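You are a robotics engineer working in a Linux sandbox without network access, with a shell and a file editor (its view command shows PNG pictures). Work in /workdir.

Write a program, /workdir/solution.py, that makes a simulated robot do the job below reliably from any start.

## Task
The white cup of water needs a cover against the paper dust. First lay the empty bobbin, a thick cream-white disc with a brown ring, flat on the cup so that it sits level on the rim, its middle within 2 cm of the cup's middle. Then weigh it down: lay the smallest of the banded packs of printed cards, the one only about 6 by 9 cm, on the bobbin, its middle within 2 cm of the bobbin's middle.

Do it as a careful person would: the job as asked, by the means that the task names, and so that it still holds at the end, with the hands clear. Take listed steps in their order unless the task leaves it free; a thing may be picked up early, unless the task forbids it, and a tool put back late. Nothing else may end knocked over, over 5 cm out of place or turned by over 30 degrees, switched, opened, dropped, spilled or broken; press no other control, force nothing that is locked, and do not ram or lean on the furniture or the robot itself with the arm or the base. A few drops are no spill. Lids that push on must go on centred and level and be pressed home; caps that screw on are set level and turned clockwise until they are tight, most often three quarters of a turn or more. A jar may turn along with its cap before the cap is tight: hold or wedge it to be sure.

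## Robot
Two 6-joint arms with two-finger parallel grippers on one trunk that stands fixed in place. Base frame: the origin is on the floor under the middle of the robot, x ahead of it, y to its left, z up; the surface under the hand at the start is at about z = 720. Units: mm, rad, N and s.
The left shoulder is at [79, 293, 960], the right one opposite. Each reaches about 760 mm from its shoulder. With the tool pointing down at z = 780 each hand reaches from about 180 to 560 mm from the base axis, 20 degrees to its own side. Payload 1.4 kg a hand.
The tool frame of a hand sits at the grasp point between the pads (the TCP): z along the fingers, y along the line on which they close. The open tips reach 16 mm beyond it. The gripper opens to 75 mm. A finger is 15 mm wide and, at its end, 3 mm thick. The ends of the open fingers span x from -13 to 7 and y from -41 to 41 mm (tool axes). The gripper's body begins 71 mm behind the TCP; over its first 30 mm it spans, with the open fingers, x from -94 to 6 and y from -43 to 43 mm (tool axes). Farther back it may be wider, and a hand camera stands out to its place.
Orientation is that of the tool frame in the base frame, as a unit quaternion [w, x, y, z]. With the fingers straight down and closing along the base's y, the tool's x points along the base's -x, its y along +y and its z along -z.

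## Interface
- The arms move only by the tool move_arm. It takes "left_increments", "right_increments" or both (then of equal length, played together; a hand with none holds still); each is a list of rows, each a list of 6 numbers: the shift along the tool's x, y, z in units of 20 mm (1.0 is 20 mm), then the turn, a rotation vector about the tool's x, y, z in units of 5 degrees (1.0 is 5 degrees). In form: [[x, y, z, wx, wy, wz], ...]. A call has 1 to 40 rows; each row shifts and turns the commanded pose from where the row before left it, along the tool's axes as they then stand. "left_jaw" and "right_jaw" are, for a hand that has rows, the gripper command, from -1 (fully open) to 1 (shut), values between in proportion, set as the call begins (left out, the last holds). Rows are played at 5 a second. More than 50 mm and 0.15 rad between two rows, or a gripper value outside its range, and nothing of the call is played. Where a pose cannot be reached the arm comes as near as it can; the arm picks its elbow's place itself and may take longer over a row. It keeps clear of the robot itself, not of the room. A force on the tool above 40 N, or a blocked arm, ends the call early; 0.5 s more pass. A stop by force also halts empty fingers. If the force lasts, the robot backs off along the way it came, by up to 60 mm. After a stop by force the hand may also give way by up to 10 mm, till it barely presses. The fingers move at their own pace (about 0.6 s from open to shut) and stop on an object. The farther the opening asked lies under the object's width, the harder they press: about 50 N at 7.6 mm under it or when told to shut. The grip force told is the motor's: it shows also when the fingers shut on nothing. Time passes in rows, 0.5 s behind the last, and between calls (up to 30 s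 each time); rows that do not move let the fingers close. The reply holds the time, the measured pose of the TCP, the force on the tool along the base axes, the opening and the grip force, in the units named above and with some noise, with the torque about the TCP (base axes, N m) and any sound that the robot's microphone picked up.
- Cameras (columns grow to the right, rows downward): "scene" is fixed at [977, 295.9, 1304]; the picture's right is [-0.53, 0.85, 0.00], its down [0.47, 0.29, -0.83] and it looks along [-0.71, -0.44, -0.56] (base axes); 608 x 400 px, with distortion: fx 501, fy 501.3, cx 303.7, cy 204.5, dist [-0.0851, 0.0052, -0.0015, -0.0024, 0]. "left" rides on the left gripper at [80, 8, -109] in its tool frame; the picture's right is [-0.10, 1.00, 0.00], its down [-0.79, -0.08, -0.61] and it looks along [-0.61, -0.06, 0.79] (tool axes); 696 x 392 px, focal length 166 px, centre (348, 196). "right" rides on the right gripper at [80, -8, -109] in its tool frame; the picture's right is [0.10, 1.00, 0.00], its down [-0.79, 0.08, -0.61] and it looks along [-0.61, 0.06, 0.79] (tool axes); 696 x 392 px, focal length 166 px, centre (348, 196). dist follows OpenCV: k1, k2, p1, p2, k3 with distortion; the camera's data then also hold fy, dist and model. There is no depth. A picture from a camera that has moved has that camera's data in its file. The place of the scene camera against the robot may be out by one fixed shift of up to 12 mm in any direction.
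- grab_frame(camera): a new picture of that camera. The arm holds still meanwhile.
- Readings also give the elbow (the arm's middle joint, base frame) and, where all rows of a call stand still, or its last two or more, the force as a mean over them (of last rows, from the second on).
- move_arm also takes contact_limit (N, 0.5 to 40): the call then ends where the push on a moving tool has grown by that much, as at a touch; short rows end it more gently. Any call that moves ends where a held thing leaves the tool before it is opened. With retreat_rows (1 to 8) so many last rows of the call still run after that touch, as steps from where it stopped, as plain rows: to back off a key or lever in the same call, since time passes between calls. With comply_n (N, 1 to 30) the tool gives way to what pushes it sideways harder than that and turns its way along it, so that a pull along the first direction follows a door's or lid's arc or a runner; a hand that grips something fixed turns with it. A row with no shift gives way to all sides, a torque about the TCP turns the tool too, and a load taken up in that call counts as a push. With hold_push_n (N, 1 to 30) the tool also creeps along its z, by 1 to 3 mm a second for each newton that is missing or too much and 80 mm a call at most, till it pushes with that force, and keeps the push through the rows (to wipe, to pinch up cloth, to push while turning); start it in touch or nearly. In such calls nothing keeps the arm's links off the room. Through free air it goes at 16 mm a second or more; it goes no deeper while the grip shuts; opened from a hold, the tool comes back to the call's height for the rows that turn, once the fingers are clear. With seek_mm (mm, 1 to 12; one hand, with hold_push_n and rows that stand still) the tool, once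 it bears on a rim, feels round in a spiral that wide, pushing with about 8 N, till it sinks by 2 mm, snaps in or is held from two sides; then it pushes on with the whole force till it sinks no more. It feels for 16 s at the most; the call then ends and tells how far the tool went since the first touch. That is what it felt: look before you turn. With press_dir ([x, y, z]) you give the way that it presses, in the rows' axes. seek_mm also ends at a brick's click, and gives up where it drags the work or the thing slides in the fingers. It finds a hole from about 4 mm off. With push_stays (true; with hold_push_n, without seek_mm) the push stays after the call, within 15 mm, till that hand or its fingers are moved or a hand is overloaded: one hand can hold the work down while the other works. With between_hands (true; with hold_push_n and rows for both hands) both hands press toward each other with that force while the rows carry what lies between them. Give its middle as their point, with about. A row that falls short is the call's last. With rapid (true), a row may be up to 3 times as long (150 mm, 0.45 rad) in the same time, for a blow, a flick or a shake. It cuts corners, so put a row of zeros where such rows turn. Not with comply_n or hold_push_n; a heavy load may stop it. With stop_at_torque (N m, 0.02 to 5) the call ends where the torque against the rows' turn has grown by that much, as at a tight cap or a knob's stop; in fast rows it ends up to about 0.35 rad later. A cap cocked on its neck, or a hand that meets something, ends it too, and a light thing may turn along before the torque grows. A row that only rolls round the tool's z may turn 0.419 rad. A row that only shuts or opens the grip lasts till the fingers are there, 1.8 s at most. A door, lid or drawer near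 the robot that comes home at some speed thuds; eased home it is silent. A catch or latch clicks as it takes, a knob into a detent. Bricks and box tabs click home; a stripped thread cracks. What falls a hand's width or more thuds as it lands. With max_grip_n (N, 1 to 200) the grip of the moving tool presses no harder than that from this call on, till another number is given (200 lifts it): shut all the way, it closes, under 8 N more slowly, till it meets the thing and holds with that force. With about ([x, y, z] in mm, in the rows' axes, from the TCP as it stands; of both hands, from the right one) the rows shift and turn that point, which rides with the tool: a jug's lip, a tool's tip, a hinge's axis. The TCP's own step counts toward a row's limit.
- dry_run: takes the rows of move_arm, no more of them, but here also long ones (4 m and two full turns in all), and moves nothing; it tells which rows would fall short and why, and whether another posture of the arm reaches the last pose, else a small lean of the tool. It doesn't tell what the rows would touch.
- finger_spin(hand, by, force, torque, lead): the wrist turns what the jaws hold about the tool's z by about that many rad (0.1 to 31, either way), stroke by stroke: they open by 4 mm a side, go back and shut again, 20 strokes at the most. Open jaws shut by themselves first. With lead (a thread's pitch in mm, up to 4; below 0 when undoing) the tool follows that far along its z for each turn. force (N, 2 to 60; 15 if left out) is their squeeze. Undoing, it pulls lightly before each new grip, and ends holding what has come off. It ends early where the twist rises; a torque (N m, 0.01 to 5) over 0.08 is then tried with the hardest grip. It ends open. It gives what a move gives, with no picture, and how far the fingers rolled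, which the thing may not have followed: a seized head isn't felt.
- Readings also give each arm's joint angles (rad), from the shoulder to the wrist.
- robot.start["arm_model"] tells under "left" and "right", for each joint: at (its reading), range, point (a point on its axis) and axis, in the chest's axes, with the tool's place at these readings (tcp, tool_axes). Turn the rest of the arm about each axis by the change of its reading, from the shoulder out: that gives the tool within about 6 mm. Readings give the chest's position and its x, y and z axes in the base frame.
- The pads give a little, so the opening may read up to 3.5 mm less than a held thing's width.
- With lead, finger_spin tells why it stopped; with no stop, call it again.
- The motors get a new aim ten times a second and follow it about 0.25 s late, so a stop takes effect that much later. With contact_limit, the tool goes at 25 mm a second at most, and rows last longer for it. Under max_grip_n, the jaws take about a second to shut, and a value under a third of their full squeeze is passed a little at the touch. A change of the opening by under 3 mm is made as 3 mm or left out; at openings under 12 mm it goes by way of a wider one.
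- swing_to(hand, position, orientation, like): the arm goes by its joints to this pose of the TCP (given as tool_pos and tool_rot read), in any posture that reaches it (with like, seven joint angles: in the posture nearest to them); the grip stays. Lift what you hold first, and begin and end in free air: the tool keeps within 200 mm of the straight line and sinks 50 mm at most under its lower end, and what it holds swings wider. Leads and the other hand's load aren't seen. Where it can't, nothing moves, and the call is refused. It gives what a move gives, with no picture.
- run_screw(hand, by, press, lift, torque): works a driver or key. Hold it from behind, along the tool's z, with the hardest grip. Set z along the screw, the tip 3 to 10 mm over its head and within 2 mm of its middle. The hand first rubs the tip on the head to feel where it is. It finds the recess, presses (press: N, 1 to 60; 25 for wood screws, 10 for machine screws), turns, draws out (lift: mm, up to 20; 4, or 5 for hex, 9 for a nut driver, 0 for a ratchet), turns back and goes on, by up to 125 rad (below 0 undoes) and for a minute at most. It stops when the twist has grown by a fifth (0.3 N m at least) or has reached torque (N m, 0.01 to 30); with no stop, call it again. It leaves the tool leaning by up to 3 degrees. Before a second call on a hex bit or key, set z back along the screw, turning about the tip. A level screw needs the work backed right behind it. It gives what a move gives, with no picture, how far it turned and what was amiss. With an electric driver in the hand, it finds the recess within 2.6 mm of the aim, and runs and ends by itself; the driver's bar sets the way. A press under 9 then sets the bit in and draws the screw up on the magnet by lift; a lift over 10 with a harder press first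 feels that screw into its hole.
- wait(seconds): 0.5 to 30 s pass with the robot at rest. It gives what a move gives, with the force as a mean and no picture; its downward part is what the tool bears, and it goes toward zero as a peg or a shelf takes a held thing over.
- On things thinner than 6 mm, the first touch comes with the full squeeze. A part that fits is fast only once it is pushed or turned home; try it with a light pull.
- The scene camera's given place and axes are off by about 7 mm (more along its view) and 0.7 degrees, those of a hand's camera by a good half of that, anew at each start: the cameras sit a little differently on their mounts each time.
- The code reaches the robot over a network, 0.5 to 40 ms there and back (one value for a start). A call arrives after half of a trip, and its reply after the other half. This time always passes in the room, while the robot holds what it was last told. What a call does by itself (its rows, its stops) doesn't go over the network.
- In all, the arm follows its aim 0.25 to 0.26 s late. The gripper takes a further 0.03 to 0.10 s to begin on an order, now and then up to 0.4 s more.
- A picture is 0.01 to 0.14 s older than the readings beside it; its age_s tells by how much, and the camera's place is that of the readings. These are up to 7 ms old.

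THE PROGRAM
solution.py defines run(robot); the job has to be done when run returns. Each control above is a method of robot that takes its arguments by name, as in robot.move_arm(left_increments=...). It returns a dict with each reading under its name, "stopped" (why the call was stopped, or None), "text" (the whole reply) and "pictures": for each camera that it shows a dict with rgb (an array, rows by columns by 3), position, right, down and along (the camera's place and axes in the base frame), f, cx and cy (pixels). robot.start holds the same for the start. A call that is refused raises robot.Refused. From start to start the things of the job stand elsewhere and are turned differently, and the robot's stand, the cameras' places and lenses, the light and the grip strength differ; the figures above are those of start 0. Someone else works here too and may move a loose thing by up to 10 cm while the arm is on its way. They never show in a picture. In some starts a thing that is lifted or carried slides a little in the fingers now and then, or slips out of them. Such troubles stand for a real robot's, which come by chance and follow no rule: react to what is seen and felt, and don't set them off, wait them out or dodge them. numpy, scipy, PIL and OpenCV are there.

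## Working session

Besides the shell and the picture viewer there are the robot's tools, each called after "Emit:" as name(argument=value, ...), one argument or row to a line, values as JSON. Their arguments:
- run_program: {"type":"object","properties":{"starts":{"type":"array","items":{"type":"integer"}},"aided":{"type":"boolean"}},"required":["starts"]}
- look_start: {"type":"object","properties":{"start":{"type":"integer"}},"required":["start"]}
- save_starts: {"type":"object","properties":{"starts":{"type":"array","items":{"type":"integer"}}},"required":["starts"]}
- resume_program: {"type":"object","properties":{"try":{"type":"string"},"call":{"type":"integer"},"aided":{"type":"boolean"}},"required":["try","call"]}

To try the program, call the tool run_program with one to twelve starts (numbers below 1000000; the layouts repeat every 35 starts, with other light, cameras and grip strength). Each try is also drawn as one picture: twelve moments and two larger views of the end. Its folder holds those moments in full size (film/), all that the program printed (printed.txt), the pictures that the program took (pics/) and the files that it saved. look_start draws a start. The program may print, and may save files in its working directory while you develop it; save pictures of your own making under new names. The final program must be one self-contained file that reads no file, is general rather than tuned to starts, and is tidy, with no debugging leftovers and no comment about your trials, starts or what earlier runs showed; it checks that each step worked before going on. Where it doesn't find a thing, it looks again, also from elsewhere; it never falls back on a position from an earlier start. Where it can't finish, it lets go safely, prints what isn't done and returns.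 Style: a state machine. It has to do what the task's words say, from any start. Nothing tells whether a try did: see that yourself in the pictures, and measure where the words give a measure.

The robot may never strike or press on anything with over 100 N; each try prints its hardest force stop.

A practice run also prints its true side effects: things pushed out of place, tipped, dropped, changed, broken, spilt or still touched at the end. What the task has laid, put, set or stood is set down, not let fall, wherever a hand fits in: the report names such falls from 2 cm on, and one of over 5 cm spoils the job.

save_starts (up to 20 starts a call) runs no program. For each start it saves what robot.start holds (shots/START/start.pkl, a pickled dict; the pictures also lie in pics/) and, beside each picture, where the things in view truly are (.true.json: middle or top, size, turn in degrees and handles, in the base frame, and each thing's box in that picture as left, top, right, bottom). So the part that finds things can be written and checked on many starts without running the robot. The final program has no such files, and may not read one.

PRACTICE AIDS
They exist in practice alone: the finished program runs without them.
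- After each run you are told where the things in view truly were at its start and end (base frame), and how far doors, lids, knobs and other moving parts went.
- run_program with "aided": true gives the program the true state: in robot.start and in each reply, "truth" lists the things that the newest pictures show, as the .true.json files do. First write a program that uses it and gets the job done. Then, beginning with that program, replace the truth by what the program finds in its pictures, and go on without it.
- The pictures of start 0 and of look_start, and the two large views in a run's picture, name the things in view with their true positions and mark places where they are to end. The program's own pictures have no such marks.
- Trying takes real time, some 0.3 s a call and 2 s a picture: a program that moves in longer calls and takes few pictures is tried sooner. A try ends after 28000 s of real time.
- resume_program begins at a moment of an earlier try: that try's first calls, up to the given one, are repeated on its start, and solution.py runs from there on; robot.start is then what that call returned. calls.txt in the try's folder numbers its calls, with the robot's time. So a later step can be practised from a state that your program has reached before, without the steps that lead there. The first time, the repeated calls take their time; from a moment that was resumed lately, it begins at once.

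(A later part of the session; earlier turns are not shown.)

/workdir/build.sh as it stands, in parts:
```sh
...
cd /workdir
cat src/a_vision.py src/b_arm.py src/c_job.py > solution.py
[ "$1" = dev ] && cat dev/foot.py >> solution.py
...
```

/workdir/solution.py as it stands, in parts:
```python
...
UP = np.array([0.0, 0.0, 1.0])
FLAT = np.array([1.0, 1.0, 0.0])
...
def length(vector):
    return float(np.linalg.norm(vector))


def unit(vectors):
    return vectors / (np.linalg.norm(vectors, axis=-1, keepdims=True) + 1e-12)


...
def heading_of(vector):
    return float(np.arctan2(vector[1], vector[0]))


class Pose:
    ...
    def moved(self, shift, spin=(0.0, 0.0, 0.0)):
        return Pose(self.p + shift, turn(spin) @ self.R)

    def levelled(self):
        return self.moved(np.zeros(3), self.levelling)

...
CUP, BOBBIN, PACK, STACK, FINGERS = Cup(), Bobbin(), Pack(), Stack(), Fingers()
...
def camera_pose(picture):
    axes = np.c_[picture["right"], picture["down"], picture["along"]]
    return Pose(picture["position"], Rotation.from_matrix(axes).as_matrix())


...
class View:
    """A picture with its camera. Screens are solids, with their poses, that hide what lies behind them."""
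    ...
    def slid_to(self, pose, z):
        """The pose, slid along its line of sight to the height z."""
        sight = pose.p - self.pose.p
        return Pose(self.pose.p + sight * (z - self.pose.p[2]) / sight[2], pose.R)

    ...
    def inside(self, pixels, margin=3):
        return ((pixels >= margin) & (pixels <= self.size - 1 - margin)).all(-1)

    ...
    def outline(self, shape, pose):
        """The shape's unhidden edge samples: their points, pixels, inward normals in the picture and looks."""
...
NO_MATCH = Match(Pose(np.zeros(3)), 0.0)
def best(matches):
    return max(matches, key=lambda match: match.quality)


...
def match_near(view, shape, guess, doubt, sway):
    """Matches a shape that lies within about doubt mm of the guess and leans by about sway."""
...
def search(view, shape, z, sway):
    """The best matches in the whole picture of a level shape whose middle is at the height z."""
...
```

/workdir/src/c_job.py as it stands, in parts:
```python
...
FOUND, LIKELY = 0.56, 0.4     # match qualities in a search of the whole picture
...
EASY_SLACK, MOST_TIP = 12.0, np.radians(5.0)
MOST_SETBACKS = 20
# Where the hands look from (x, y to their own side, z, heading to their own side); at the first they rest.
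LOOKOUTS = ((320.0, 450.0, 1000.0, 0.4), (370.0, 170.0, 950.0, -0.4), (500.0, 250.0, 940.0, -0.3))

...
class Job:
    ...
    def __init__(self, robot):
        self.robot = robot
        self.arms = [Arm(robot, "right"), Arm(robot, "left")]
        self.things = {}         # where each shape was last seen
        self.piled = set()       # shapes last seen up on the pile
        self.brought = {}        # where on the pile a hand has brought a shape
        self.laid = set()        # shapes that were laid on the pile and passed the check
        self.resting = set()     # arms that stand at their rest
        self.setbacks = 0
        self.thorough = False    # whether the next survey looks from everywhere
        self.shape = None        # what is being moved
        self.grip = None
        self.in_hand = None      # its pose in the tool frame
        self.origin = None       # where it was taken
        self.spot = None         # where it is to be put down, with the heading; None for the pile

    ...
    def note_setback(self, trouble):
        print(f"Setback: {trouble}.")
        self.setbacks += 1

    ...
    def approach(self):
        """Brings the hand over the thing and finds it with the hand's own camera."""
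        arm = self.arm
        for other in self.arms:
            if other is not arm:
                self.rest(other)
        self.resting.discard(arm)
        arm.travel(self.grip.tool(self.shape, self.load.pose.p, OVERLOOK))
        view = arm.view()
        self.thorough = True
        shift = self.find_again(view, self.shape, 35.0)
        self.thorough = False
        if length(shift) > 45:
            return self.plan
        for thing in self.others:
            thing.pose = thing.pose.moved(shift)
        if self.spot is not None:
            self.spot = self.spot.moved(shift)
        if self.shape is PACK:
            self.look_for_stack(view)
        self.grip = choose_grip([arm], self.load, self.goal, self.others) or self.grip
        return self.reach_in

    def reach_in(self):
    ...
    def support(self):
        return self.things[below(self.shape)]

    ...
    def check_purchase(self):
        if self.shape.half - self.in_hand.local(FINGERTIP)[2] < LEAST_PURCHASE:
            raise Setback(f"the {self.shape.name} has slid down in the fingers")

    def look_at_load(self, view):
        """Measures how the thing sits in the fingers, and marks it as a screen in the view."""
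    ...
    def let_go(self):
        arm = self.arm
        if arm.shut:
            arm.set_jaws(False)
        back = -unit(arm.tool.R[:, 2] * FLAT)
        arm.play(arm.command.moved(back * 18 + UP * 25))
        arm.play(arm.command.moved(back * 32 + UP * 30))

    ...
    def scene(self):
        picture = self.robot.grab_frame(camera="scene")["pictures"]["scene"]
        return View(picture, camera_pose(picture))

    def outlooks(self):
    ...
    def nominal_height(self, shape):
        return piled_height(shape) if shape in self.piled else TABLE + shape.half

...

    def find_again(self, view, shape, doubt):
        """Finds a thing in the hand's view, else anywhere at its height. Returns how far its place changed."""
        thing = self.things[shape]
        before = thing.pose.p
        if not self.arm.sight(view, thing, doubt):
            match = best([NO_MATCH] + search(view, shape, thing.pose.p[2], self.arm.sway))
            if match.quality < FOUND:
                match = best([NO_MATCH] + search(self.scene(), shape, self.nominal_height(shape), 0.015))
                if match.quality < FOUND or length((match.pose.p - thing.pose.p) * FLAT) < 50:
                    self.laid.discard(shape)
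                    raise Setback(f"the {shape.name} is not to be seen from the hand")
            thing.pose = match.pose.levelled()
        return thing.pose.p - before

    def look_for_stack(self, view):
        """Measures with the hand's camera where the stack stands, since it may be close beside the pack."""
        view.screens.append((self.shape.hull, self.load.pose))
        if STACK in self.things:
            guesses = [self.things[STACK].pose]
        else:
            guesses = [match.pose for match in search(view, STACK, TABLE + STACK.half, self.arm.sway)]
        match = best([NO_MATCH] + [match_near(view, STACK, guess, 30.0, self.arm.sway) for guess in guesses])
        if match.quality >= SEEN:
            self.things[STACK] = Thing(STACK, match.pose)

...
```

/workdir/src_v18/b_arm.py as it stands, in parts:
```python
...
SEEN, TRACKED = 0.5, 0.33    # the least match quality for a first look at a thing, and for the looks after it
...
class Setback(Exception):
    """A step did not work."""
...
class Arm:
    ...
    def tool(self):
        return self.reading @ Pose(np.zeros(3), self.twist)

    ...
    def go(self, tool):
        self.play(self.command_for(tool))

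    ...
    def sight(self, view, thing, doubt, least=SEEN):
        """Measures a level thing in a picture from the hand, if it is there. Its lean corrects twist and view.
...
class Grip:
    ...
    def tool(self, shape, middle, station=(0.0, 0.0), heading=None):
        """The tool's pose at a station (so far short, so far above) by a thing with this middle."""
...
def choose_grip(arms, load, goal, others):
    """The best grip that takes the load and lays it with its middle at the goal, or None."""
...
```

```bash
cd /workdir && cat src/a_vision.py
```

```text
"""Covers the cup with the bobbin, then weighs the bobbin down with the small pack of cards.

Things are found by matching their edges in a picture: roughly by the scene camera, then
closely by the camera of the hand that works on them. Lengths are in mm, angles in rad.
"""

import itertools
from dataclasses import dataclass

import cv2
import numpy as np
from scipy.spatial.transform import Rotation

UP = np.array([0.0, 0.0, 1.0])
FLAT = np.array([1.0, 1.0, 0.0])
TABLE = 720.0
WORK_AREA = np.array([[200.0, -650.0], [900.0, 650.0]])


# ---------------------------------------------------------------- geometry

def length(vector):
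    return float(np.linalg.norm(vector))


def unit(vectors):
    return vectors / (np.linalg.norm(vectors, axis=-1, keepdims=True) + 1e-12)


def turn(vector):
    return cv2.Rodrigues(np.asarray(vector, float))[0]


def turn_of(matrix):
    return Rotation.from_matrix(matrix).as_rotvec()


def direction(heading):
    return np.array([np.cos(heading), np.sin(heading), 0.0])


def heading_of(vector):
    return float(np.arctan2(vector[1], vector[0]))


class Pose:
    """A position p and an orientation R."""

    def __init__(self, p, R=None):
        self.p = np.array(p, float)
        self.R = np.eye(3) if R is None else np.array(R, float)

    def __matmul__(self, other):
        return Pose(self.p + self.R @ other.p, self.R @ other.R)

    def inverse(self):
        return Pose(-self.R.T @ self.p, self.R.T)

    def apply(self, points):
        return points @ self.R.T + self.p

    def local(self, points):
        return (points - self.p) @ self.R

    def moved(self, shift, spin=(0.0, 0.0, 0.0)):
        return Pose(self.p + shift, turn(spin) @ self.R)

    def levelled(self):
        return self.moved(np.zeros(3), self.levelling)

    def at_height(self, z):
        return Pose(np.r_[self.p[:2], z], self.R)

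    @property
    def levelling(self):
        """The turn that would set this pose's z upright."""
        axis = np.cross(self.R[:, 2], UP)
        return unit(axis) * np.arctan2(length(axis), self.R[2, 2])


def prism(radius, low, high, sides=20):
    """An upright convex solid, as the normals and offsets of its faces."""
    normals = [direction(2 * np.pi * side / sides) for side in range(sides)]
    return np.vstack([normals, UP, -UP]), np.r_[np.full(sides, radius), high, -low]


def block(half):
    return np.vstack([np.eye(3), -np.eye(3)]), np.r_[half, half]


def hidden(solid, eye, points):
    """Which of the points the convex solid hides from the eye."""
    normals, offsets = solid
    rate = (points - eye) @ normals.T
    rate = np.where(np.abs(rate) < 1e-9, 1e-9, rate)
    share = (offsets - normals @ eye) / rate
    enter = np.where(rate < 0, share, 0.0).max(1)
    leave = np.where(rate > 0, share, 1.0).min(1)
    return np.maximum(enter, 0.0) < np.minimum(leave, 1.0)


# ---------------------------------------------------------------- shapes
# An edge is a list of samples: point, tangent, inward direction, and the look of its inner side.

DARK, CREAM, BROWN, ANY = range(4)


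def circle(radius, z, count, look, inward=1.0):
    angles = (np.arange(count) + 0.5) * 2 * np.pi / count
    out = np.c_[np.cos(angles), np.sin(angles), np.zeros(count)]
    return np.c_[out * radius + UP * z, np.cross(UP, out), -out * inward, np.full(count, look)]


def line(start, end, inward, look, spacing=3.0):
    start, end = np.array(start, float), np.array(end, float)
    count = max(2, int(length(end - start) / spacing))
    share = (np.arange(count)[:, None] + 0.5) / count
    rest = np.tile(np.r_[unit(end - start), inward, look], (count, 1))
    return np.c_[start + share * (end - start), rest]


def flanks(radius, low, high, eye, look, taper=0.0, spacing=3.0):
    """The two side outlines of an upright round body whose radius is given at its top."""
    ratio = (radius + taper * (eye[2] - high)) / max(length(eye[:2]), 1e-6)
    spread = np.arccos(np.clip(ratio, -1.0, 1.0))
    foot = radius - taper * (high - low)
    sides = [direction(heading_of(eye) + sign * spread) for sign in (-1, 1)]
    return np.vstack([line(out * foot + UP * low, out * radius + UP * high, -out, look, spacing) for out in sides])


def facing(samples, eye):
    return samples[np.einsum("ij,ij->i", eye - samples[:, :3], samples[:, 6:9]) < 0]


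def own_edges(shape, eye):
    """The shape's edge samples that it does not itself hide from the eye."""
    rows = shape.edges(eye)
    for solid in shape.solids:
        rows = rows[~hidden(solid, eye, rows[:, :3])]
    return rows


class Round:
    """A thing that stands upright and looks alike from all sides."""

    yaws = (0.0,)

    def distance(self, points):
        beyond = np.c_[np.linalg.norm(points[:, :2], axis=1) - self.radius, np.abs(points[:, 2]) - self.half]
        return np.linalg.norm(np.maximum(beyond, 0.0), axis=1)


class Cup(Round):
    name = "cup"
    half, radius, bore, taper = 37.5, 37.5, 35.6, 0.057
    solids = ()
    hull = prism(radius, -half, half)

    def edges(self, eye):
        outside = flanks(self.radius, 8 - self.half, self.half, eye, ANY, self.taper)
        if eye[2] < self.half + 5:
            return outside
        water = circle(self.bore - self.taper * self.half, 0.0, 48, DARK)
        at_rim = water[:, :2] + (eye[:2] - water[:, :2]) * self.half / eye[2]
        water = water[np.linalg.norm(at_rim, axis=1) < self.bore - 2]
        return np.vstack([outside, water, circle(self.bore, self.half, 72, DARK)])


class Bobbin(Round):
    name = "bobbin"
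    half, radius, waist, core, ring = 13.0, 36.0, 11.0, 13.9, (7.7, 12.0)
    solids = (prism(radius - 0.8, waist, half - 0.1), prism(radius - 0.8, 0.1 - half, -waist - 0.1),
              prism(core - 0.5, 1 - half, half - 1))
    hull = prism(radius + 1, -half - 1, half + 1)
    # The bobbin nearly fills the open fingers, so they run in from the side around its upper flange.
    width, squeeze, overhangs = 72.0, 12.0, (0.0,)
    way_in = ((36.0, 65.0), (33.0, 32.0), (30.0, 11.0), (15.0, 5.0), (0.0, 0.0))

    def edges(self, eye):
        side = 1.0 if eye[2] >= 0 else -1.0
        top = side * self.half
        # Seen edge on, the flanges tell little, and it is the width of the core that gives the distance.
        count = 32 if abs(eye[2]) < self.half + 0.15 * length(eye) else 64
        return np.vstack([circle(self.radius, top, count, CREAM),
                          facing(circle(self.radius, -top, count, CREAM), eye),
                          circle(self.core, -side * self.waist, 24, DARK),
                          flanks(self.core, -self.waist, self.waist, eye, DARK, spacing=0.7),
                          circle(self.ring[1], top, 28, BROWN),
                          circle(self.ring[0], top, 20, BROWN, inward=-1.0)])


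class Pack:
    name = "pack"
    size = np.array([45.0, 30.0, 15.0])
    half, band, panel = 15.0, 14.5, (14.5, 40.6, 26.4)
    yaws = tuple(np.arange(24) * np.pi / 12)
    solids = (block(size - 0.3),)
    hull = block(size + 1)
    width, squeeze, overhangs = 60.0, 45.0, (4.0, 14.0, 24.0)
    way_in = ((22.0, 68.0), (8.0, 34.0), (0.0, 0.0))

    def distance(self, points):
        return np.linalg.norm(np.maximum(np.abs(points) - self.size, 0.0), axis=1)

    def edges(self, eye):
        axes, top = np.eye(3), (2, 1.0)
        faces = list(itertools.product(range(3), (1.0, -1.0)))
        seen = [(axis, sign) for axis, sign in faces if sign * eye[axis] > self.size[axis] + 0.03 * length(eye)]
        # From low down, the pack stands out against the room rather than against the pale table.
        side_look = DARK if eye[2] > self.half + 0.2 * length(eye) else ANY
        rows = []
        for face, other in itertools.product(seen, faces):
            if face[0] == other[0] or (other in seen and other != top):
                continue
            along = 3 - face[0] - other[0]
            middle = (axes[face[0]] * face[1] + axes[other[0]] * other[1]) * self.size
            run = axes[along] * (self.size[along] - 1.0)
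            border = line(middle - run, middle + run, -axes[other[0]] * other[1], CREAM if face == top else side_look)
            border[np.abs(border[:, 0]) < self.band, 9] = ANY
            rows.append(border)
        for (axis, sign), end in itertools.product(seen, (1.0, -1.0)):
            if axis == 1:
                middle = np.array([end * self.band, sign * self.size[1], 0.0])
                rows.append(line(middle - UP * (self.half - 2), middle + UP * (self.half - 2), axes[0] * end, DARK))
        if top in seen:
            (a, b, w), z = self.panel, self.half
            rows += [line((a, -w, z), (a, w, z), axes[0], DARK), line((b, -w, z), (b, w, z), -axes[0], DARK),
                     line((a, w, z), (b, w, z), -axes[1], DARK), line((a, -w, z), (b, -w, z), axes[1], DARK)]
        return np.vstack(rows) if rows else np.zeros((0, 10))


class Stack(Pack):
    """The large packs, which lie on one another and are only to be kept clear of."""

    name = "stack"
    size = np.array([75.0, 55.0, 60.0])
    half, panel = 60.0, (17.5, 68.0, 48.2)
    solids = (block(size - 0.3),)


class Fingers:
    """The open fingers, in the tool frame."""

    gap = 38.1
    inner = ((4.0, 15.4), (-4.5, 15.8), (-10.0, 10.8), (-19.0, 0.3), (-33.0, -21.5))
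    outer = ((2.7, 11.0), (4.3, 3.0), (5.5, -5.0), (8.3, -16.0), (13.1, -27.0), (19.3, -42.0))
    yaws = (0.0,)
    solids = ()

    def edges(self, eye):
        rows = []
        for side in (1.0, -1.0):
            inner = [(x, side * self.gap, z) for x, z in self.inner]
            outer = [(6.0, side * (self.gap + y), z) for y, z in self.outer]
            rows += [line(a, b, (0, side, 0), DARK, 1.5) for a, b in zip(inner, inner[1:])]
            rows += [line(a, b, (0, -side, 0), DARK, 1.5) for a, b in zip(outer, outer[1:])]
        return np.vstack(rows)

    @staticmethod
    def hulls(opening):
        offsets = np.array([0.5 - opening / 2, 8.5 + opening / 2, 8.0, 20.5, 18.0, 200.0])
        return [(np.array([[0, -side, 0], [0, side, 0.36], [1, 0, 0], [-1, 0, 0.8], UP, -UP]), offsets)
                for side in (1.0, -1.0)]


CUP, BOBBIN, PACK, STACK, FINGERS = Cup(), Bobbin(), Pack(), Stack(), Fingers()


# ---------------------------------------------------------------- pictures

def camera_pose(picture):
    axes = np.c_[picture["right"], picture["down"], picture["along"]]
    return Pose(picture["position"], Rotation.from_matrix(axes).as_matrix())


def likeness(slopes, normals, looks):
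    """The strength of the wanted kind of edge across the normals, and a score for it from 0 to 1."""
    nx, ny = normals[..., 0], normals[..., 1]
    light, light_along = slopes[..., 0] * nx + slopes[..., 1] * ny, slopes[..., 1] * nx - slopes[..., 0] * ny
    warm, warm_along = slopes[..., 2] * nx + slopes[..., 3] * ny, slopes[..., 3] * nx - slopes[..., 2] * ny
    strength = np.choose(looks, [-light, 0.7 * np.abs(light) + 1.5 * warm, 0.7 * (warm - light), np.abs(light)])
    strength = np.maximum(strength, 0.0)
    clutter = 6 * light_along ** 2 + 3 * warm_along ** 2 + 0.012 ** 2
    return strength, strength ** 2 / (strength ** 2 + clutter)


class View:
    """A picture with its camera. Screens are solids, with their poses, that hide what lies behind them."""

    PAD = 100

    def __init__(self, picture, pose):
        self.pose = pose
        self.screens = []
        self.focal = np.array([picture["f"], picture.get("fy", picture["f"])])
        self.centre = np.array([picture["cx"], picture["cy"]]) - 0.5
        self.dist = picture.get("dist")
        rgb = np.asarray(picture["rgb"], np.float32)
        light = rgb.mean(2)
        pale = (light >= np.percentile(light, 55)) & (np.ptp(rgb, axis=2) < 0.22 * light)
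        rgb = rgb / np.maximum(np.median(rgb[pale] if pale.any() else rgb.reshape(-1, 3), axis=0), 1)
        self.light = rgb.mean(2)
        self.size = np.array(light.shape[::-1])
        channels = (cv2.GaussianBlur(self.light, (0, 0), 0.7), cv2.GaussianBlur(rgb[..., 0] - rgb[..., 2], (0, 0), 1))
        self.slopes = np.dstack([cv2.Sobel(channel, cv2.CV_32F, dx, 1 - dx, ksize=1) / 2
                                 for channel in channels for dx in (1, 0)])
        self.vote_maps = {}

    def project(self, points):
        local = self.pose.local(points)
        xy = local[..., :2] / np.maximum(local[..., 2:], 1e-3)
        if self.dist is not None:
            k1, k2, p1, p2, k3 = self.dist
            x, y = xy[..., 0], xy[..., 1]
            r2 = np.minimum(x * x + y * y, 2.0)
            gain = 1 + r2 * (k1 + r2 * (k2 + r2 * k3))
            xy = np.stack([x * gain + 2 * p1 * x * y + p2 * (r2 + 2 * x * x),
                           y * gain + 2 * p2 * x * y + p1 * (r2 + 2 * y * y)], -1)
        return xy * self.focal + self.centre

    def ray(self, pixel):
        """The line of sight through a pixel, scaled to a depth of 1."""
        xy = (pixel - self.centre) / self.focal
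        for _ in range(0 if self.dist is None else 5):
            xy = xy + (pixel - self.project(self.pose.apply(np.r_[xy, 1.0]))) / self.focal
        return self.pose.R @ np.r_[xy, 1.0]

    def slid_to(self, pose, z):
        """The pose, slid along its line of sight to the height z."""
        sight = pose.p - self.pose.p
        return Pose(self.pose.p + sight * (z - self.pose.p[2]) / sight[2], pose.R)

    def slid_beside(self, pose, other):
        """The pose, slid along its line of sight till it is as far away as the other."""
        return Pose(self.pose.p + unit(pose.p - self.pose.p) * length(other.p - self.pose.p), pose.R)

    def inside(self, pixels, margin=3):
        return ((pixels >= margin) & (pixels <= self.size - 1 - margin)).all(-1)

    def unscreened(self, points):
        clear = np.ones(len(points), bool)
        for solid, place in self.screens:
            clear &= ~hidden(solid, place.local(self.pose.p), place.local(points))
        return clear

    def share_shown(self, shape, pose):
        """How much of the shape's outline the screens leave in view."""
        clear = self.unscreened(pose.apply(own_edges(shape, pose.local(self.pose.p))[:, :3]))
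        return clear.sum() / max(len(clear), 1)

    def outline(self, shape, pose):
        """The shape's unhidden edge samples: their points, pixels, inward normals in the picture and looks."""
        rows = own_edges(shape, pose.local(self.pose.p))
        rows = rows[self.unscreened(pose.apply(rows[:, :3]))]
        points = rows[:, :3]
        pixels = self.project(pose.apply(points))
        along = self.project(pose.apply(points + 0.2 * rows[:, 3:6])) - pixels
        inward = self.project(pose.apply(points + 0.2 * rows[:, 6:9])) - pixels
        normals = unit(along)[:, ::-1] * [1.0, -1.0]
        normals[(normals * inward).sum(1) < 0] *= -1
        return points, pixels, normals, rows[:, 9].astype(int)

    @staticmethod
    def sample(image, pixels):
        pixels = pixels.astype(np.float32)
        return cv2.remap(image, pixels[..., 0], pixels[..., 1], cv2.INTER_LINEAR, borderMode=cv2.BORDER_REPLICATE)

    def votes(self, look, sector):
        """A padded map of the scores of one kind of edge that faces one of 16 ways."""
        if (look, sector) not in self.vote_maps:
            score = likeness(self.slopes, direction(sector * np.pi / 8).astype(np.float32), look)[1]
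            score = cv2.GaussianBlur(cv2.dilate(score.astype(np.float32), np.ones((3, 3))), (0, 0), 0.8)
            self.vote_maps[look, sector] = np.pad(score, self.PAD)
        return self.vote_maps[look, sector]


# ---------------------------------------------------------------- matching

@dataclass
class Match:
    pose: Pose
    quality: float


NO_MATCH = Match(Pose(np.zeros(3)), 0.0)


def best(matches):
    return max(matches, key=lambda match: match.quality)


def slide(view, shape, pose, reach):
    """Shifts the shape's outline by up to reach pixels to where it fits best."""
    _, pixels, normals, looks = view.outline(shape, pose)
    keep = view.inside(pixels, reach + 1 - view.PAD)
    if keep.sum() < 20:
        return Match(pose, 0.0)
    sectors = np.round(np.arctan2(normals[:, 1], normals[:, 0]) * 8 / np.pi).astype(int) % 16
    corners = np.round(pixels[keep]).astype(int) + view.PAD - reach
    span = 2 * reach + 1
    total = np.zeros((span, span), np.float32)
    for (u, v), sector, look in zip(corners, sectors[keep], looks[keep]):
        total += view.votes(look, sector)[v:v + span, u:u + span]
    v, u = np.unravel_index(total.argmax(), total.shape)
    ray = view.ray(view.project(pose.p) + [u - reach, v - reach])
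    return Match(Pose(view.pose.p + ray * view.pose.local(pose.p)[2], pose.R), total.max() / len(pixels))


def nearest_edges(view, pixels, normals, looks, reach):
    """For each sample, where along its normal the picture's edge lies, and that edge's score."""
    steps = np.arange(-reach - 0.5, reach + 0.51, 0.5)
    probes = pixels[:, None] + normals[:, None] * steps[:, None]
    along = normals[:, None, ::-1] * [1.0, -1.0]
    slopes = sum(view.sample(view.slopes, probes + along * k) for k in (-1, 0, 1)) / 3
    strength, score = likeness(slopes, normals[:, None], looks[:, None])
    before, here, after = strength[:, :-2], strength[:, 1:-1], strength[:, 2:]
    score = np.where((here >= before) & (here > after), score[:, 1:-1], 0.0)
    peak = (score * here ** 0.3 * np.exp(-0.5 * (steps[1:-1] / reach) ** 2)).argmax(1)
    before, here, after, score = (values[np.arange(len(peak)), peak] for values in (before, here, after, score))
    offset = steps[peak + 1] + 0.25 * np.clip((before - after) / np.minimum(before - 2 * here + after, -1e-9), -1, 1)
    return (pixels * normals).sum(1) + offset, score


def refine(view, shape, pose, prior, spread, axes=np.eye(3)):
    """Fits all six freedoms of the pose; spread tells how far each, along the axes, may stray from the prior."""
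    axes = np.kron(np.eye(2), axes)
    stiffness = axes @ np.diag(1.0 / np.square(spread)) @ axes.T
    for reach in (4, 3, 2, 2, 1.5, 1.5):
        samples = view.outline(shape, pose)
        shown = view.inside(samples[1])
        if shown.sum() < 20:
            return Match(pose, 0.0)
        points, pixels, normals, looks = (values[shown] for values in samples)
        target, score = nearest_edges(view, pixels, normals, looks, reach)
        for _ in range(3):
            world = pose.apply(points)
            pixels = view.project(world)
            miss = target - (pixels * normals).sum(1)
            pull = np.stack([((view.project(world + 0.1 * axis) - pixels) * normals).sum(1) / 0.1
                             for axis in np.eye(3)], 1)
            jacobian = np.c_[pull, np.cross(world - pose.p, pull)]
            weight = 2 * score / (1 + (miss / (0.3 * reach)) ** 2) ** 2
            strayed = np.r_[pose.p - prior.p, turn_of(pose.R @ prior.R.T)]
            step = np.linalg.solve(jacobian.T @ (jacobian * weight[:, None]) + stiffness,
                                   jacobian.T @ (weight * miss) - stiffness @ strayed)
            pose = pose.moved(step[:3], step[3:])
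    agreement = score * np.exp(-0.5 * (miss / 0.8) ** 2)
    return Match(pose, float(agreement.sum() / max(shown.sum(), 0.7 * len(shown))))


def match_near(view, shape, guess, doubt, sway):
    """Matches a shape that lies within about doubt mm of the guess and leans by about sway."""
    sight = guess.p - view.pose.p
    reach = int(np.clip(view.focal[0] * (1.2 * doubt / length(sight) + sway), 6, 48))
    stretches = 1 + doubt / length(sight) * np.linspace(-1, 1, 5 if doubt > 8 else 3)
    pitches = (-1.5 * sway, 0.0, 1.5 * sway) if sway > 0.02 else (0.0,)
    yaws = (-0.08, 0.0, 0.08) if len(shape.yaws) > 1 else (0.0,)
    rough = [slide(view, shape, guess.moved(sight * (stretch - 1), view.pose.R[:, 0] * pitch + UP * yaw), reach)
             for stretch, pitch, yaw in itertools.product(stretches, pitches, yaws)]
    rough.sort(key=lambda match: -match.quality)
    spread = [doubt, doubt, doubt, sway, sway, 0.1]
    return best([refine(view, shape, pose, guess, spread) for pose in [guess] + [m.pose for m in rough[:4]]])


def match_held(view, shape, tool, in_hand):
    """Matches a thing in the fingers, which keep it centred and square but may let it slide down and pitch."""
    held = tool @ in_hand
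    spread = [3.0, 0.7, 3.0, 0.01, 0.06, 0.01]
    stayed = refine(view, shape, held, held, spread, tool.R)
    slides = [held.moved(-drop * UP, pitch * tool.R[:, 1])
              for drop, pitch in itertools.product(np.arange(4.0, 29.0, 4.0), (-0.17, 0.0, 0.17))]
    slid = best([refine(view, shape, pose, pose, spread, tool.R) for pose in slides])
    return slid if slid.quality > stayed.quality + 0.08 else stayed


def search(view, shape, z, sway):
    """The best matches in the whole picture of a level shape whose middle is at the height z."""
    pitch = int(0.11 * view.focal[0])
    rough = []
    for pixel in itertools.product(*(range(pitch // 3, size + pitch // 3, pitch) for size in view.size)):
        ray = view.ray(np.array(pixel, float))
        depth = (z - view.pose.p[2]) / min(ray[2], -1e-6)
        spot = view.pose.p + ray * depth
        if 60 < depth < 3.5 * view.focal[0] and in_work_area(spot):
            rough += [slide(view, shape, Pose(spot, turn(UP * yaw)), int(0.6 * pitch) + 1) for yaw in shape.yaws]
    poses = []
    for match in sorted(rough, key=lambda match: -match.quality):
        if len(poses) < 6 and all(length(match.pose.p - other.p) > 15 or length(match.pose.R - other.R) > 0.5
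                                  for other in poses):
            poses.append(view.slid_to(match.pose, z))
    return [refine(view, shape, pose, pose, [15, 15, 15, sway, sway, 0.2]) for pose in poses]


def in_work_area(point):
    return bool(np.all((WORK_AREA[0] < point[:2]) & (point[:2] < WORK_AREA[1])))


def bare(view, point, radius=80.0):
    """Whether the view shows nothing but plain table around the point."""
    steps = np.arange(-radius, radius + 1, 4.0)
    patch = np.stack(np.meshgrid(point[0] + steps, point[1] + steps, [TABLE]), -1)[:, :, 0]
    pixels = view.project(patch)
    if not in_work_area(point) or not view.inside(pixels).all():
        return False
    return bool(view.sample(view.light, pixels).min() > 0.7 and np.abs(view.sample(view.slopes, pixels)).max() < 0.04)
```

```bash
cd /workdir && python - <<'E'
import cv2, numpy as np
d='runs/020_start219/pics/'
a=cv2.imread(d+'082_right.png'); b=cv2.imread(d+'109_right.png'); c=cv2.imread(d+'078_scene.png'); e=cv2.imread(d+'094_right.png')
c=cv2.resize(c,(696,392))
cv2.imwrite('view/m.png',np.vstack([np.hstack([a,b]),np.hstack([c,e])]))
E
cat runs/020_start219/pics/082_right.json; ls dev; cat dev/foot.py | head -80
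```

```text
{"position": [471.7, -115.1, 920.4], "right": [-0.7151, 0.6967, -0.0563], "down": [0.1027, 0.1843, 0.9775], "along": [0.6914, 0.6933, -0.2034], "f": 166.1, "cx": 348.0, "cy": 196.0, "age_s": 0.045}bias.py
exp_head.py
foot.py
grip.py
grip2.py
kin.py
lay.py
lifts.py
mk.py
mk2.py
notes.py
ov.py
proto.py
raw.py
raw2.py
sheet.py
show.py
summ.py
t1.py
t10.py
t11.py
t12.py
t13.py
t14.py
t15.py
t16.py
t17.py
t18.py
t19.py
t2.py
t20.py
t21.py
t22.py
t23.py
t3.py
t4.py
t5.py
t6.py
t7.py
t7old.py
t8.py
t9.py
util.py
vis.py
z2.py
zoom.py


# ======================= development logging only =======================
_job = run


def run(robot):
    import pickle, traceback, time
    np.set_printoptions(precision=1, suppress=True, linewidth=200)
    log = []; G = globals(); st = dict(grab=-1, truth={}, calls=0)

    def say(*a):
        log.append(("note", {}, (" ".join(str(x) for x in a),)))

    def strip(o):
        o = dict(o)
        if o.get("pictures"):
            o["pictures"] = {k: {a: b for a, b in v.items() if a != "rgb"} for k, v in o["pictures"].items()}
        return o

    class Spy:
        Refused = robot.Refused
        start = robot.start

        def __getattr__(self, name):
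            def call(**kw):
                out = getattr(robot, name)(**kw)
                st["calls"] += 1
                log.append((name, kw, strip(out)))
                if name == "grab_frame":
                    st["grab"] += 1; st["cam"] = kw["camera"]
                    st["truth"] = {t["name"][:5]: t for t in out.get("truth", []) if abs(t["centre"][1]) < 600}
                    say("  -- picture", st["grab"], kw["camera"], "call", st["calls"], *[
                        "%s%s t%s" % (k[0].upper(), np.array(t["centre"]).astype(int), t["tilt"]) for k, t in st["truth"].items() if k in ("empty", "wetti", "small")])
                return out
            return call

    _near, _search = match_near, search

    def near(view, shape, guess, doubt, sway):
        m = _near(view, shape, guess, doubt, sway)
        name = getattr(shape, "name", "fingers")
        if name != "fingers":
            say("     fit %s q%.2f" % (name, m.quality), m.pose.p, "d", m.pose.p - guess.p, "lean", np.degrees(m.pose.levelling)[:2], "doubt", doubt)
        log.append(("fit", {}, dict(grab=st["grab"], name=name, cam=(view.pose.p, view.pose.R), pose=(m.pose.p, m.pose.R), guess=(guess.p, guess.R),
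                                    doubt=doubt, sway=sway, q=m.quality, truth=st["truth"], screens=[(s, p.p, p.R) for s, p in view.screens])))
        return m

    def srch(view, shape, z, sway):
        r = _search(view, shape, z, sway); b = best([NO_MATCH] + r)
        say("     search %s z%.0f q%.2f" % (shape.name, z, b.quality), b.pose.p)
        return r
    _held = match_held

    def held(view, shape, tool, in_hand):
        m = _held(view, shape, tool, in_hand); guess = tool @ in_hand
        say("     fit %s q%.2f" % (shape.name, m.quality), m.pose.p, "d", m.pose.p - guess.p, "lean", np.degrees(m.pose.levelling)[:2], "held")
        log.append(("fit", {}, dict(grab=st["grab"], name=shape.name, cam=(view.pose.p, view.pose.R), pose=(m.pose.p, m.pose.R), guess=(guess.p, guess.R),
                                    held=True, q=m.quality, truth=st["truth"], screens=[(s, p.p, p.R) for s, p in view.screens])))
        return m
    G["match_near"], G["search"], G["match_held"] = near, srch, held

    def wrap(cls, name, before=None, after=None):
        f = getattr(cls, name)

        def g(self, *a, **k):
            if before: before(self, *a, **k)
            try:
                r = f(self, *a, **k)
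            except Setback as e:
                raise
            if after: after(self, *a, **k)
            return r
        g.__name__ = name
        setattr(cls, name, g)

    def gripinfo(j):
        g = j.grip
        say("   grip", j.shape.name, g.arm.side, "h%.0f t%.1f o%.0f cost %.1f" % (np.degrees(g.heading), np.degrees(g.tilt), g.overhang, g.cost),
            "spot", None if j.spot is None else j.spot.p, "twist", np.degrees(turn_of(g.arm.twist)), "mount q%.2f" % g.arm.mount_quality)
```

View /workdir/view/m.png

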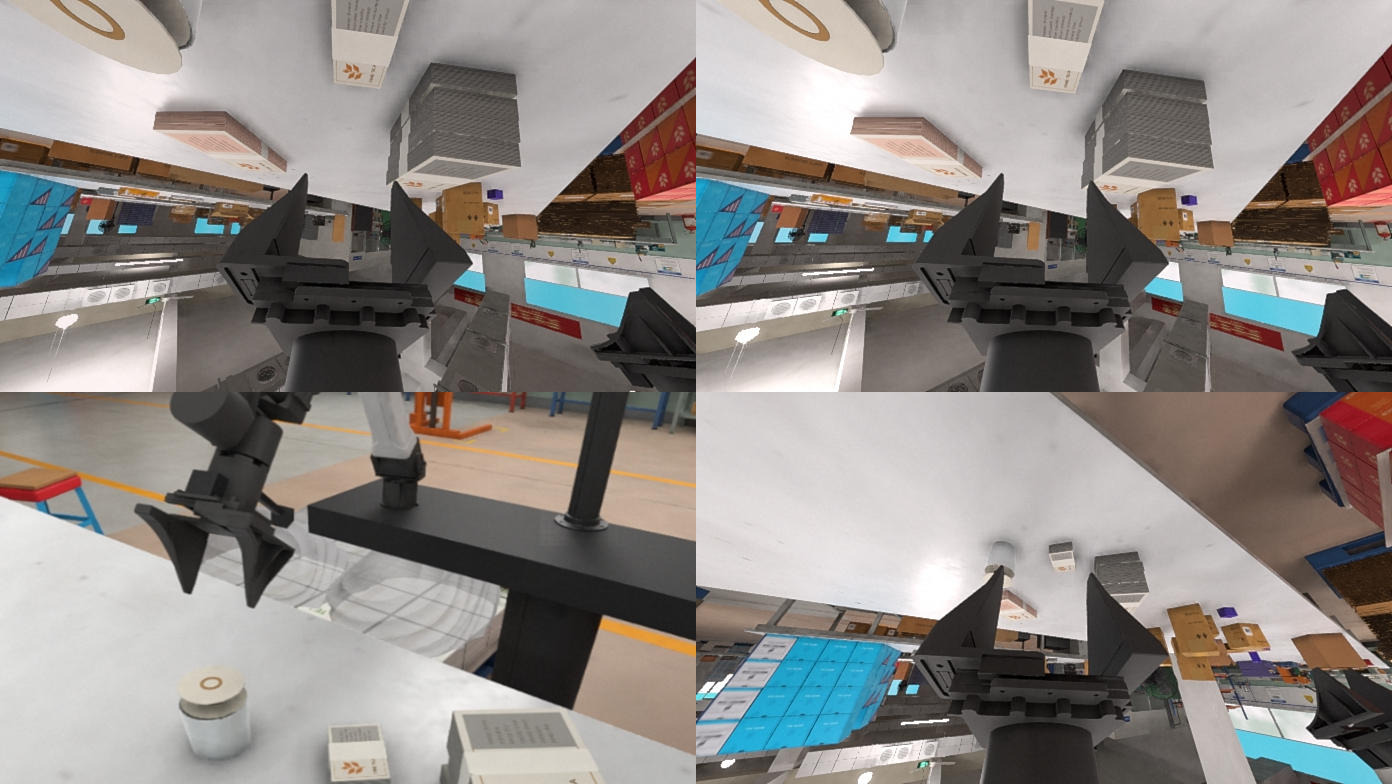

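```bash
cd /workdir && cat > dev/t24.py <<'E'
import sys, json, numpy as np, cv2
sys.path.insert(0,'/workdir')
import solution as S
np.set_printoptions(precision=1, suppress=True)
def load(d,n):
    p=json.load(open(f'{d}/pics/{n}.json')); p['rgb']=cv2.imread(f'{d}/pics/{n}.png')[...,::-1]
    return S.View(p,S.camera_pose(p))
if __name__=='__main__':
    d=sys.argv[1]
    for n in sys.argv[2:]:
        v=load(d,n)
        r=S.search(v,S.PACK,735.,0.015 if 'scene' in n else 0.04)
        print(n, v.pose.p)
        for m in sorted(r,key=lambda m:-m.quality)[:4]:
            px=v.outline(S.PACK,m.pose)[1]
            print('   q%.2f'%m.quality, m.pose.p, v.slid_to(m.pose,735).p, 'yaw %.0f'%np.degrees(S.heading_of(m.pose.R[:,0])), 'inside %.2f'%v.inside(px).mean())
E
python dev/t24.py runs/020_start219 001_scene 078_scene 082_right 083_scene 091_scene 094_right 097_right 101_left 104_left 109_right
```

```text
001_scene [ 927.3  256.  1230.7]
   q0.86 [591.2   6.  729.2] [595.1   8.9 735. ] yaw -138 inside 0.77
   q0.86 [591.1   6.  729.1] [595.1   8.9 735. ] yaw -138 inside 0.77
   q0.86 [591.1   6.  729.1] [595.1   8.9 735. ] yaw -138 inside 0.77
   q0.64 [592.2   6.8 730.8] [595.1   8.9 735. ] yaw 42 inside 0.77
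078_scene [ 927.3  256.  1230.7]
   q0.83 [591.3   6.2 729.5] [595.   9. 735.] yaw -138 inside 0.77
   q0.83 [591.2   6.1 729.3] [595.   9. 735.] yaw -138 inside 0.77
   q0.83 [591.2   6.1 729.3] [595.   9. 735.] yaw -138 inside 0.77
   q0.61 [592.2   6.9 731. ] [594.9   8.9 735. ] yaw 42 inside 0.77
082_right [ 471.7 -115.1  920.4]
   q0.46 [854.3 -62.8 748.1] [883.4 -58.8 735. ] yaw 55 inside 1.00
   q0.45 [845.1 -67.  753. ] [885.3 -61.9 735. ] yaw 53 inside 1.00
   q0.38 [498.  305.9 736.8] [498.3 310.  735. ] yaw 126 inside 1.00
   q0.35 [499.7 290.6 733. ] [499.4 286.3 735. ] yaw 42 inside 1.00
083_scene [ 927.3  256.  1230.7]
   q0.82 [591.3   6.1 729.4] [595.    8.9 735. ] yaw -138 inside 0.77
   q0.82 [591.2   6.  729.2] [595.    8.9 735. ] yaw -138 inside 0.77
   q0.61 [592.2   6.8 731. ] [595.    8.8 735. ] yaw 42 inside 0.77
   q0.26 [ 242.3 -306.4  724.3] [ 256.7 -294.6  735. ] yaw -56 inside 1.00
091_scene [ 927.3  256.  1230.7]
   q0.86 [591.3   6.2 729.4] [595.    8.9 735. ] yaw -138 inside 0.77
   q0.86 [591.2   6.1 729.3] [595.    8.9 735. ] yaw -138 inside 0.77
   q0.86 [591.2   6.1 729.3] [595.    8.9 735. ] yaw -138 inside 0.77
   q0.64 [592.3   6.9 731. ] [595.    8.9 735. ] yaw 42 inside 0.77
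094_right [ 264.3 -225.4 1020.7]
   q0.67 [557.8 -20.  719.7] [542.9 -30.4 735. ] yaw -138 inside 1.00
   q0.56 [557.3 -20.4 720.4] [543.1 -30.4 735. ] yaw 42 inside 1.00
   q0.39 [527.  -46.3 728.6] [521.3 -50.2 735. ] yaw -139 inside 1.00
   q0.26 [482.4 143.5 741.6] [487.6 152.3 735. ] yaw -118 inside 1.00
097_right [ 392.  -291.8 1012.1]
   q0.71 [557.9 -16.7 725.1] [552.2 -26.2 735. ] yaw -139 inside 1.00
   q0.71 [557.9 -16.7 725. ] [552.2 -26.2 735. ] yaw -139 inside 1.00
   q0.70 [557.9 -16.9 725.4] [552.3 -26.1 735. ] yaw -139 inside 1.00
   q0.57 [557.5 -17.8 726.6] [552.6 -25.8 735. ] yaw 41 inside 1.00
101_left [ 259.1  225.1 1013.6]
   q0.66 [562.5 -11.8 707.8] [535.5   9.2 735. ] yaw -136 inside 1.00
   q0.64 [563.1 -12.5 707.1] [535.4   9.2 735. ] yaw -137 inside 1.00
   q0.54 [561.7 -11.6 708.7] [535.6   8.8 735. ] yaw 43 inside 1.00
   q0.54 [561.6 -11.4 708.9] [535.7   8.8 735. ] yaw 43 inside 1.00
104_left [ 386.9  290.8 1004.2]
   q0.49 [567.5  62.9 755.3] [582.2  44.3 735. ] yaw -49 inside 1.00
   q0.47 [567.6  62.8 755.1] [582.2  44.4 735. ] yaw 131 inside 1.00
   q0.46 [500.6 132.9 729.2] [498.2 136.2 735. ] yaw 134 inside 1.00
   q0.35 [894.8 116.1 736.1] [896.8 115.4 735. ] yaw 78 inside 1.00
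109_right [ 473.1 -114.9  928.3]
   q0.46 [857.6 -62.7 747.9] [885.1 -58.9 735. ] yaw 54 inside 1.00
   q0.46 [847.3 -67.1 753.3] [886.5 -62.1 735. ] yaw 52 inside 1.00
   q0.39 [499.5 285.9 728.5] [498.6 272.8 735. ] yaw 39 inside 1.00
   q0.39 [896.4 -59.1 731. ] [887.8 -60.2 735. ] yaw 58 inside 1.00
```

```bash
cd /workdir && cp -r src src_v20 && cp solution.py solution_v20.py && python - <<'E'
import re
p='src/c_job.py'; s=open(p).read()
def rep(a,b):
    global s
    assert s.count(a)==1,(s.count(a),a)
    s=s.replace(a,b)
rep('''MOST_SETBACKS = 20
''','''MOST_SETBACKS = 20
RETREAT = (100.0, 50.0)       # how far back and up a hand goes for a wider look
''')
rep('''        self.setbacks = 0
''','''        self.scene_shift = np.zeros(3)    # what the scene camera's given place is off by, as the hands found
        self.setbacks = 0
''')
rep('''        view = arm.view()
        self.thorough = True
        shift = self.find_again(view, self.shape, 35.0)
        self.thorough = False
        if length(shift) > 45:
            return self.plan
        for thing in self.others:
            thing.pose = thing.pose.moved(shift)
        if self.spot is not None:
            self.spot = self.spot.moved(shift)
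        if self.shape is PACK:
            self.look_for_stack(view)
        self.grip = choose_grip([arm], self.load, self.goal, self.others) or self.grip
        return self.reach_in
''','''        view, expected = arm.view(), self.load.pose.p
        if not arm.sight(view, self.load, 35.0) or length(self.load.pose.p - expected) > 45:
            return self.seek
        self.realign(self.load.pose.p - expected)
        if self.shape is PACK:
            self.look_for_stack(view)
        self.grip = choose_grip([arm], self.load, self.goal, self.others) or self.grip
        return self.reach_in

    def seek(self):
        """Looks for what the hand missed, from farther back and with the scene camera.

        Either the thing has been moved or the scene camera is off; where both cameras find it, that shows.
        """
        arm = self.arm
        thing = self.support if arm.holding else self.load
        self.note_setback(f"the {thing.shape.name} is not where the hand expected it")
        arm.go(arm.tool.moved(RETREAT[1] * UP - RETREAT[0] * arm.ahead))
        view = arm.view()
        if arm.holding:
            self.look_at_load(view)
        guesses = [thing.pose] + [match.pose for match in search(view, thing.shape, thing.pose.p[2], arm.sway)
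                                  if match.quality >= FOUND]
        from_hand = best([match_near(view, thing.shape, guess, 35.0, arm.sway) for guess in guesses])
        from_scene = best([NO_MATCH] + search(self.scene(), thing.shape, self.nominal_height(thing.shape), 0.015))
        if from_hand.quality >= SEEN:
            disagreement = (from_hand.pose.p - from_scene.pose.p) * FLAT
            if from_scene.quality >= FOUND and length(disagreement) < 80:
                self.realign(disagreement)
            thing.pose = from_hand.pose.levelled()
        elif from_scene.quality >= FOUND and length((from_scene.pose.p - thing.pose.p) * FLAT) > 30:
            thing.pose = from_scene.pose.levelled()
        else:
            self.laid.discard(thing.shape)
            self.thorough = True
            raise Setback(f"the {thing.shape.name} is not to be found")
        return self.carry if arm.holding else self.plan
''')
rep('''        view = arm.view()
        self.look_at_load(view)
        self.check_purchase()
        if length(self.find_again(view, support.shape, 35.0) * FLAT) > 35:
            return self.carry
''','''        view, expected = arm.view(), support.pose.p
        self.look_at_load(view)
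        self.check_purchase()
        if not arm.sight(view, support, 35.0) or length((support.pose.p - expected) * FLAT) > 35:
            return self.seek
''')
rep('''        back = -unit(arm.tool.R[:, 2] * FLAT)
''','''        back = -arm.ahead
''')
rep('''        return View(picture, camera_pose(picture))
''','''        return View(picture, camera_pose(picture).moved(self.scene_shift))
''')
a=s.index('    def find_again('); b=s.index('    def look_for_stack(')
s=s[:a]+'''    def realign(self, shift):
        """Shifts the scene camera, and what was placed by it, to agree with what the hand has seen."""
        self.scene_shift += shift * FLAT
        for thing in self.others:
            thing.pose = thing.pose.moved(shift)
        if self.spot is not None:
            self.spot = self.spot.moved(shift)

'''+s[b:]
open(p,'w').write(s)
p='src/b_arm.py'; s=open(p).read()
rep('''    @property
    def opening(self):
''','''    @property
    def ahead(self):
        """The level direction in which the fingers lean."""
        return unit(self.tool.R[:, 2] * FLAT)

    @property
    def opening(self):
''')
open(p,'w').write(s)
E
sed -n 80,140p dev/foot.py; cat dev/notes.py; cat build.sh
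```

```text
            "spot", None if j.spot is None else j.spot.p, "twist", np.degrees(turn_of(g.arm.twist)), "mount q%.2f" % g.arm.mount_quality)
    for n in "survey plan approach reach_in grasp lift carry aim lay inspect recover finish put_back".split():
        if hasattr(Job, n):
            wrap(Job, n, (lambda n: lambda j: say("#", n, "call", st["calls"]))(n), gripinfo if n in ("plan", "approach") else None)
    wrap(Job, "note_setback", lambda j, t: say("!! noted", t))
    wrap(Job, "look_at_load", None, lambda j, v: say("     in hand", j.in_hand.p, "pitch %.1f" % np.degrees(np.arctan2(-j.in_hand.R[0, 2], -j.in_hand.R[2, 2])), "open", j.arm.opening, j.arm.reply[j.arm.side + "_finger_force"]))
    wrap(Arm, "follow", lambda a, *x, **k: st.update(c0=st["calls"]),
         lambda a, goal, **k: say("   follow", st["calls"] - st["c0"], "miss", goal.p - a.tool.p, "lag", a.tool.p - a.command.p, "slack %.0f" % a.slack(a.command)))
    wrap(Arm, "touch_down", lambda a, rest, **k: st.update(rest=rest.p, tr=[]),
         lambda a, rest, **k: (say("   lower (gap,lag,fz)", *st["tr"]), say("   lower miss", rest.p - a.tool.p, "slack %.0f" % a.slack(a.command))))
    wrap(Arm, "nudge", None, lambda a, *x, **k: "rest" in st and st["tr"].append("%.1f/%.1f/%.0f" % (a.tool.p[2] - st["rest"][2], a.tool.p[2] - a.command.p[2], a.reply[a.side + "_force"][2])))
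    log.append(("start", {}, strip(robot.start)))
    t0 = time.process_time()
    try:
        _job(Spy())
    except Exception:
        traceback.print_exc()
        raise
    finally:
        say("cpu %.0f" % (time.process_time() - t0))
        pickle.dump(log, open("log.pkl", "wb"))
import sys, pickle, types
sys.path.insert(0,'/workdir/dev')
class U(pickle.Unpickler):
    def find_class(s,m,n):
        if n=='Pose':
            from vis import Pose; return Pose
        return super().find_class(m,n)
def loadlog(d): return U(open(d+'/log.pkl','rb')).load()
if __name__=='__main__':
  for d in sys.argv[1:]:
    print('==',d)
    for n,kw,o in loadlog(d):
        if n=='note' and len(o)==1: print(o[0])
#!/bin/sh
cd /workdir
cat src/a_vision.py src/b_arm.py src/c_job.py > solution.py
[ "$1" = dev ] && cat dev/foot.py >> solution.py
[ -n "$2" ] && cat "$2" >> solution.py
python3 -c "import ast;ast.parse(open('solution.py').read())" && wc -l solution.py
```

```bash
cd /workdir && sed -i 's/"survey plan approach reach_in/"survey plan approach seek reach_in/' dev/foot.py && ./build.sh dev
```

```text
1374 solution.py
```

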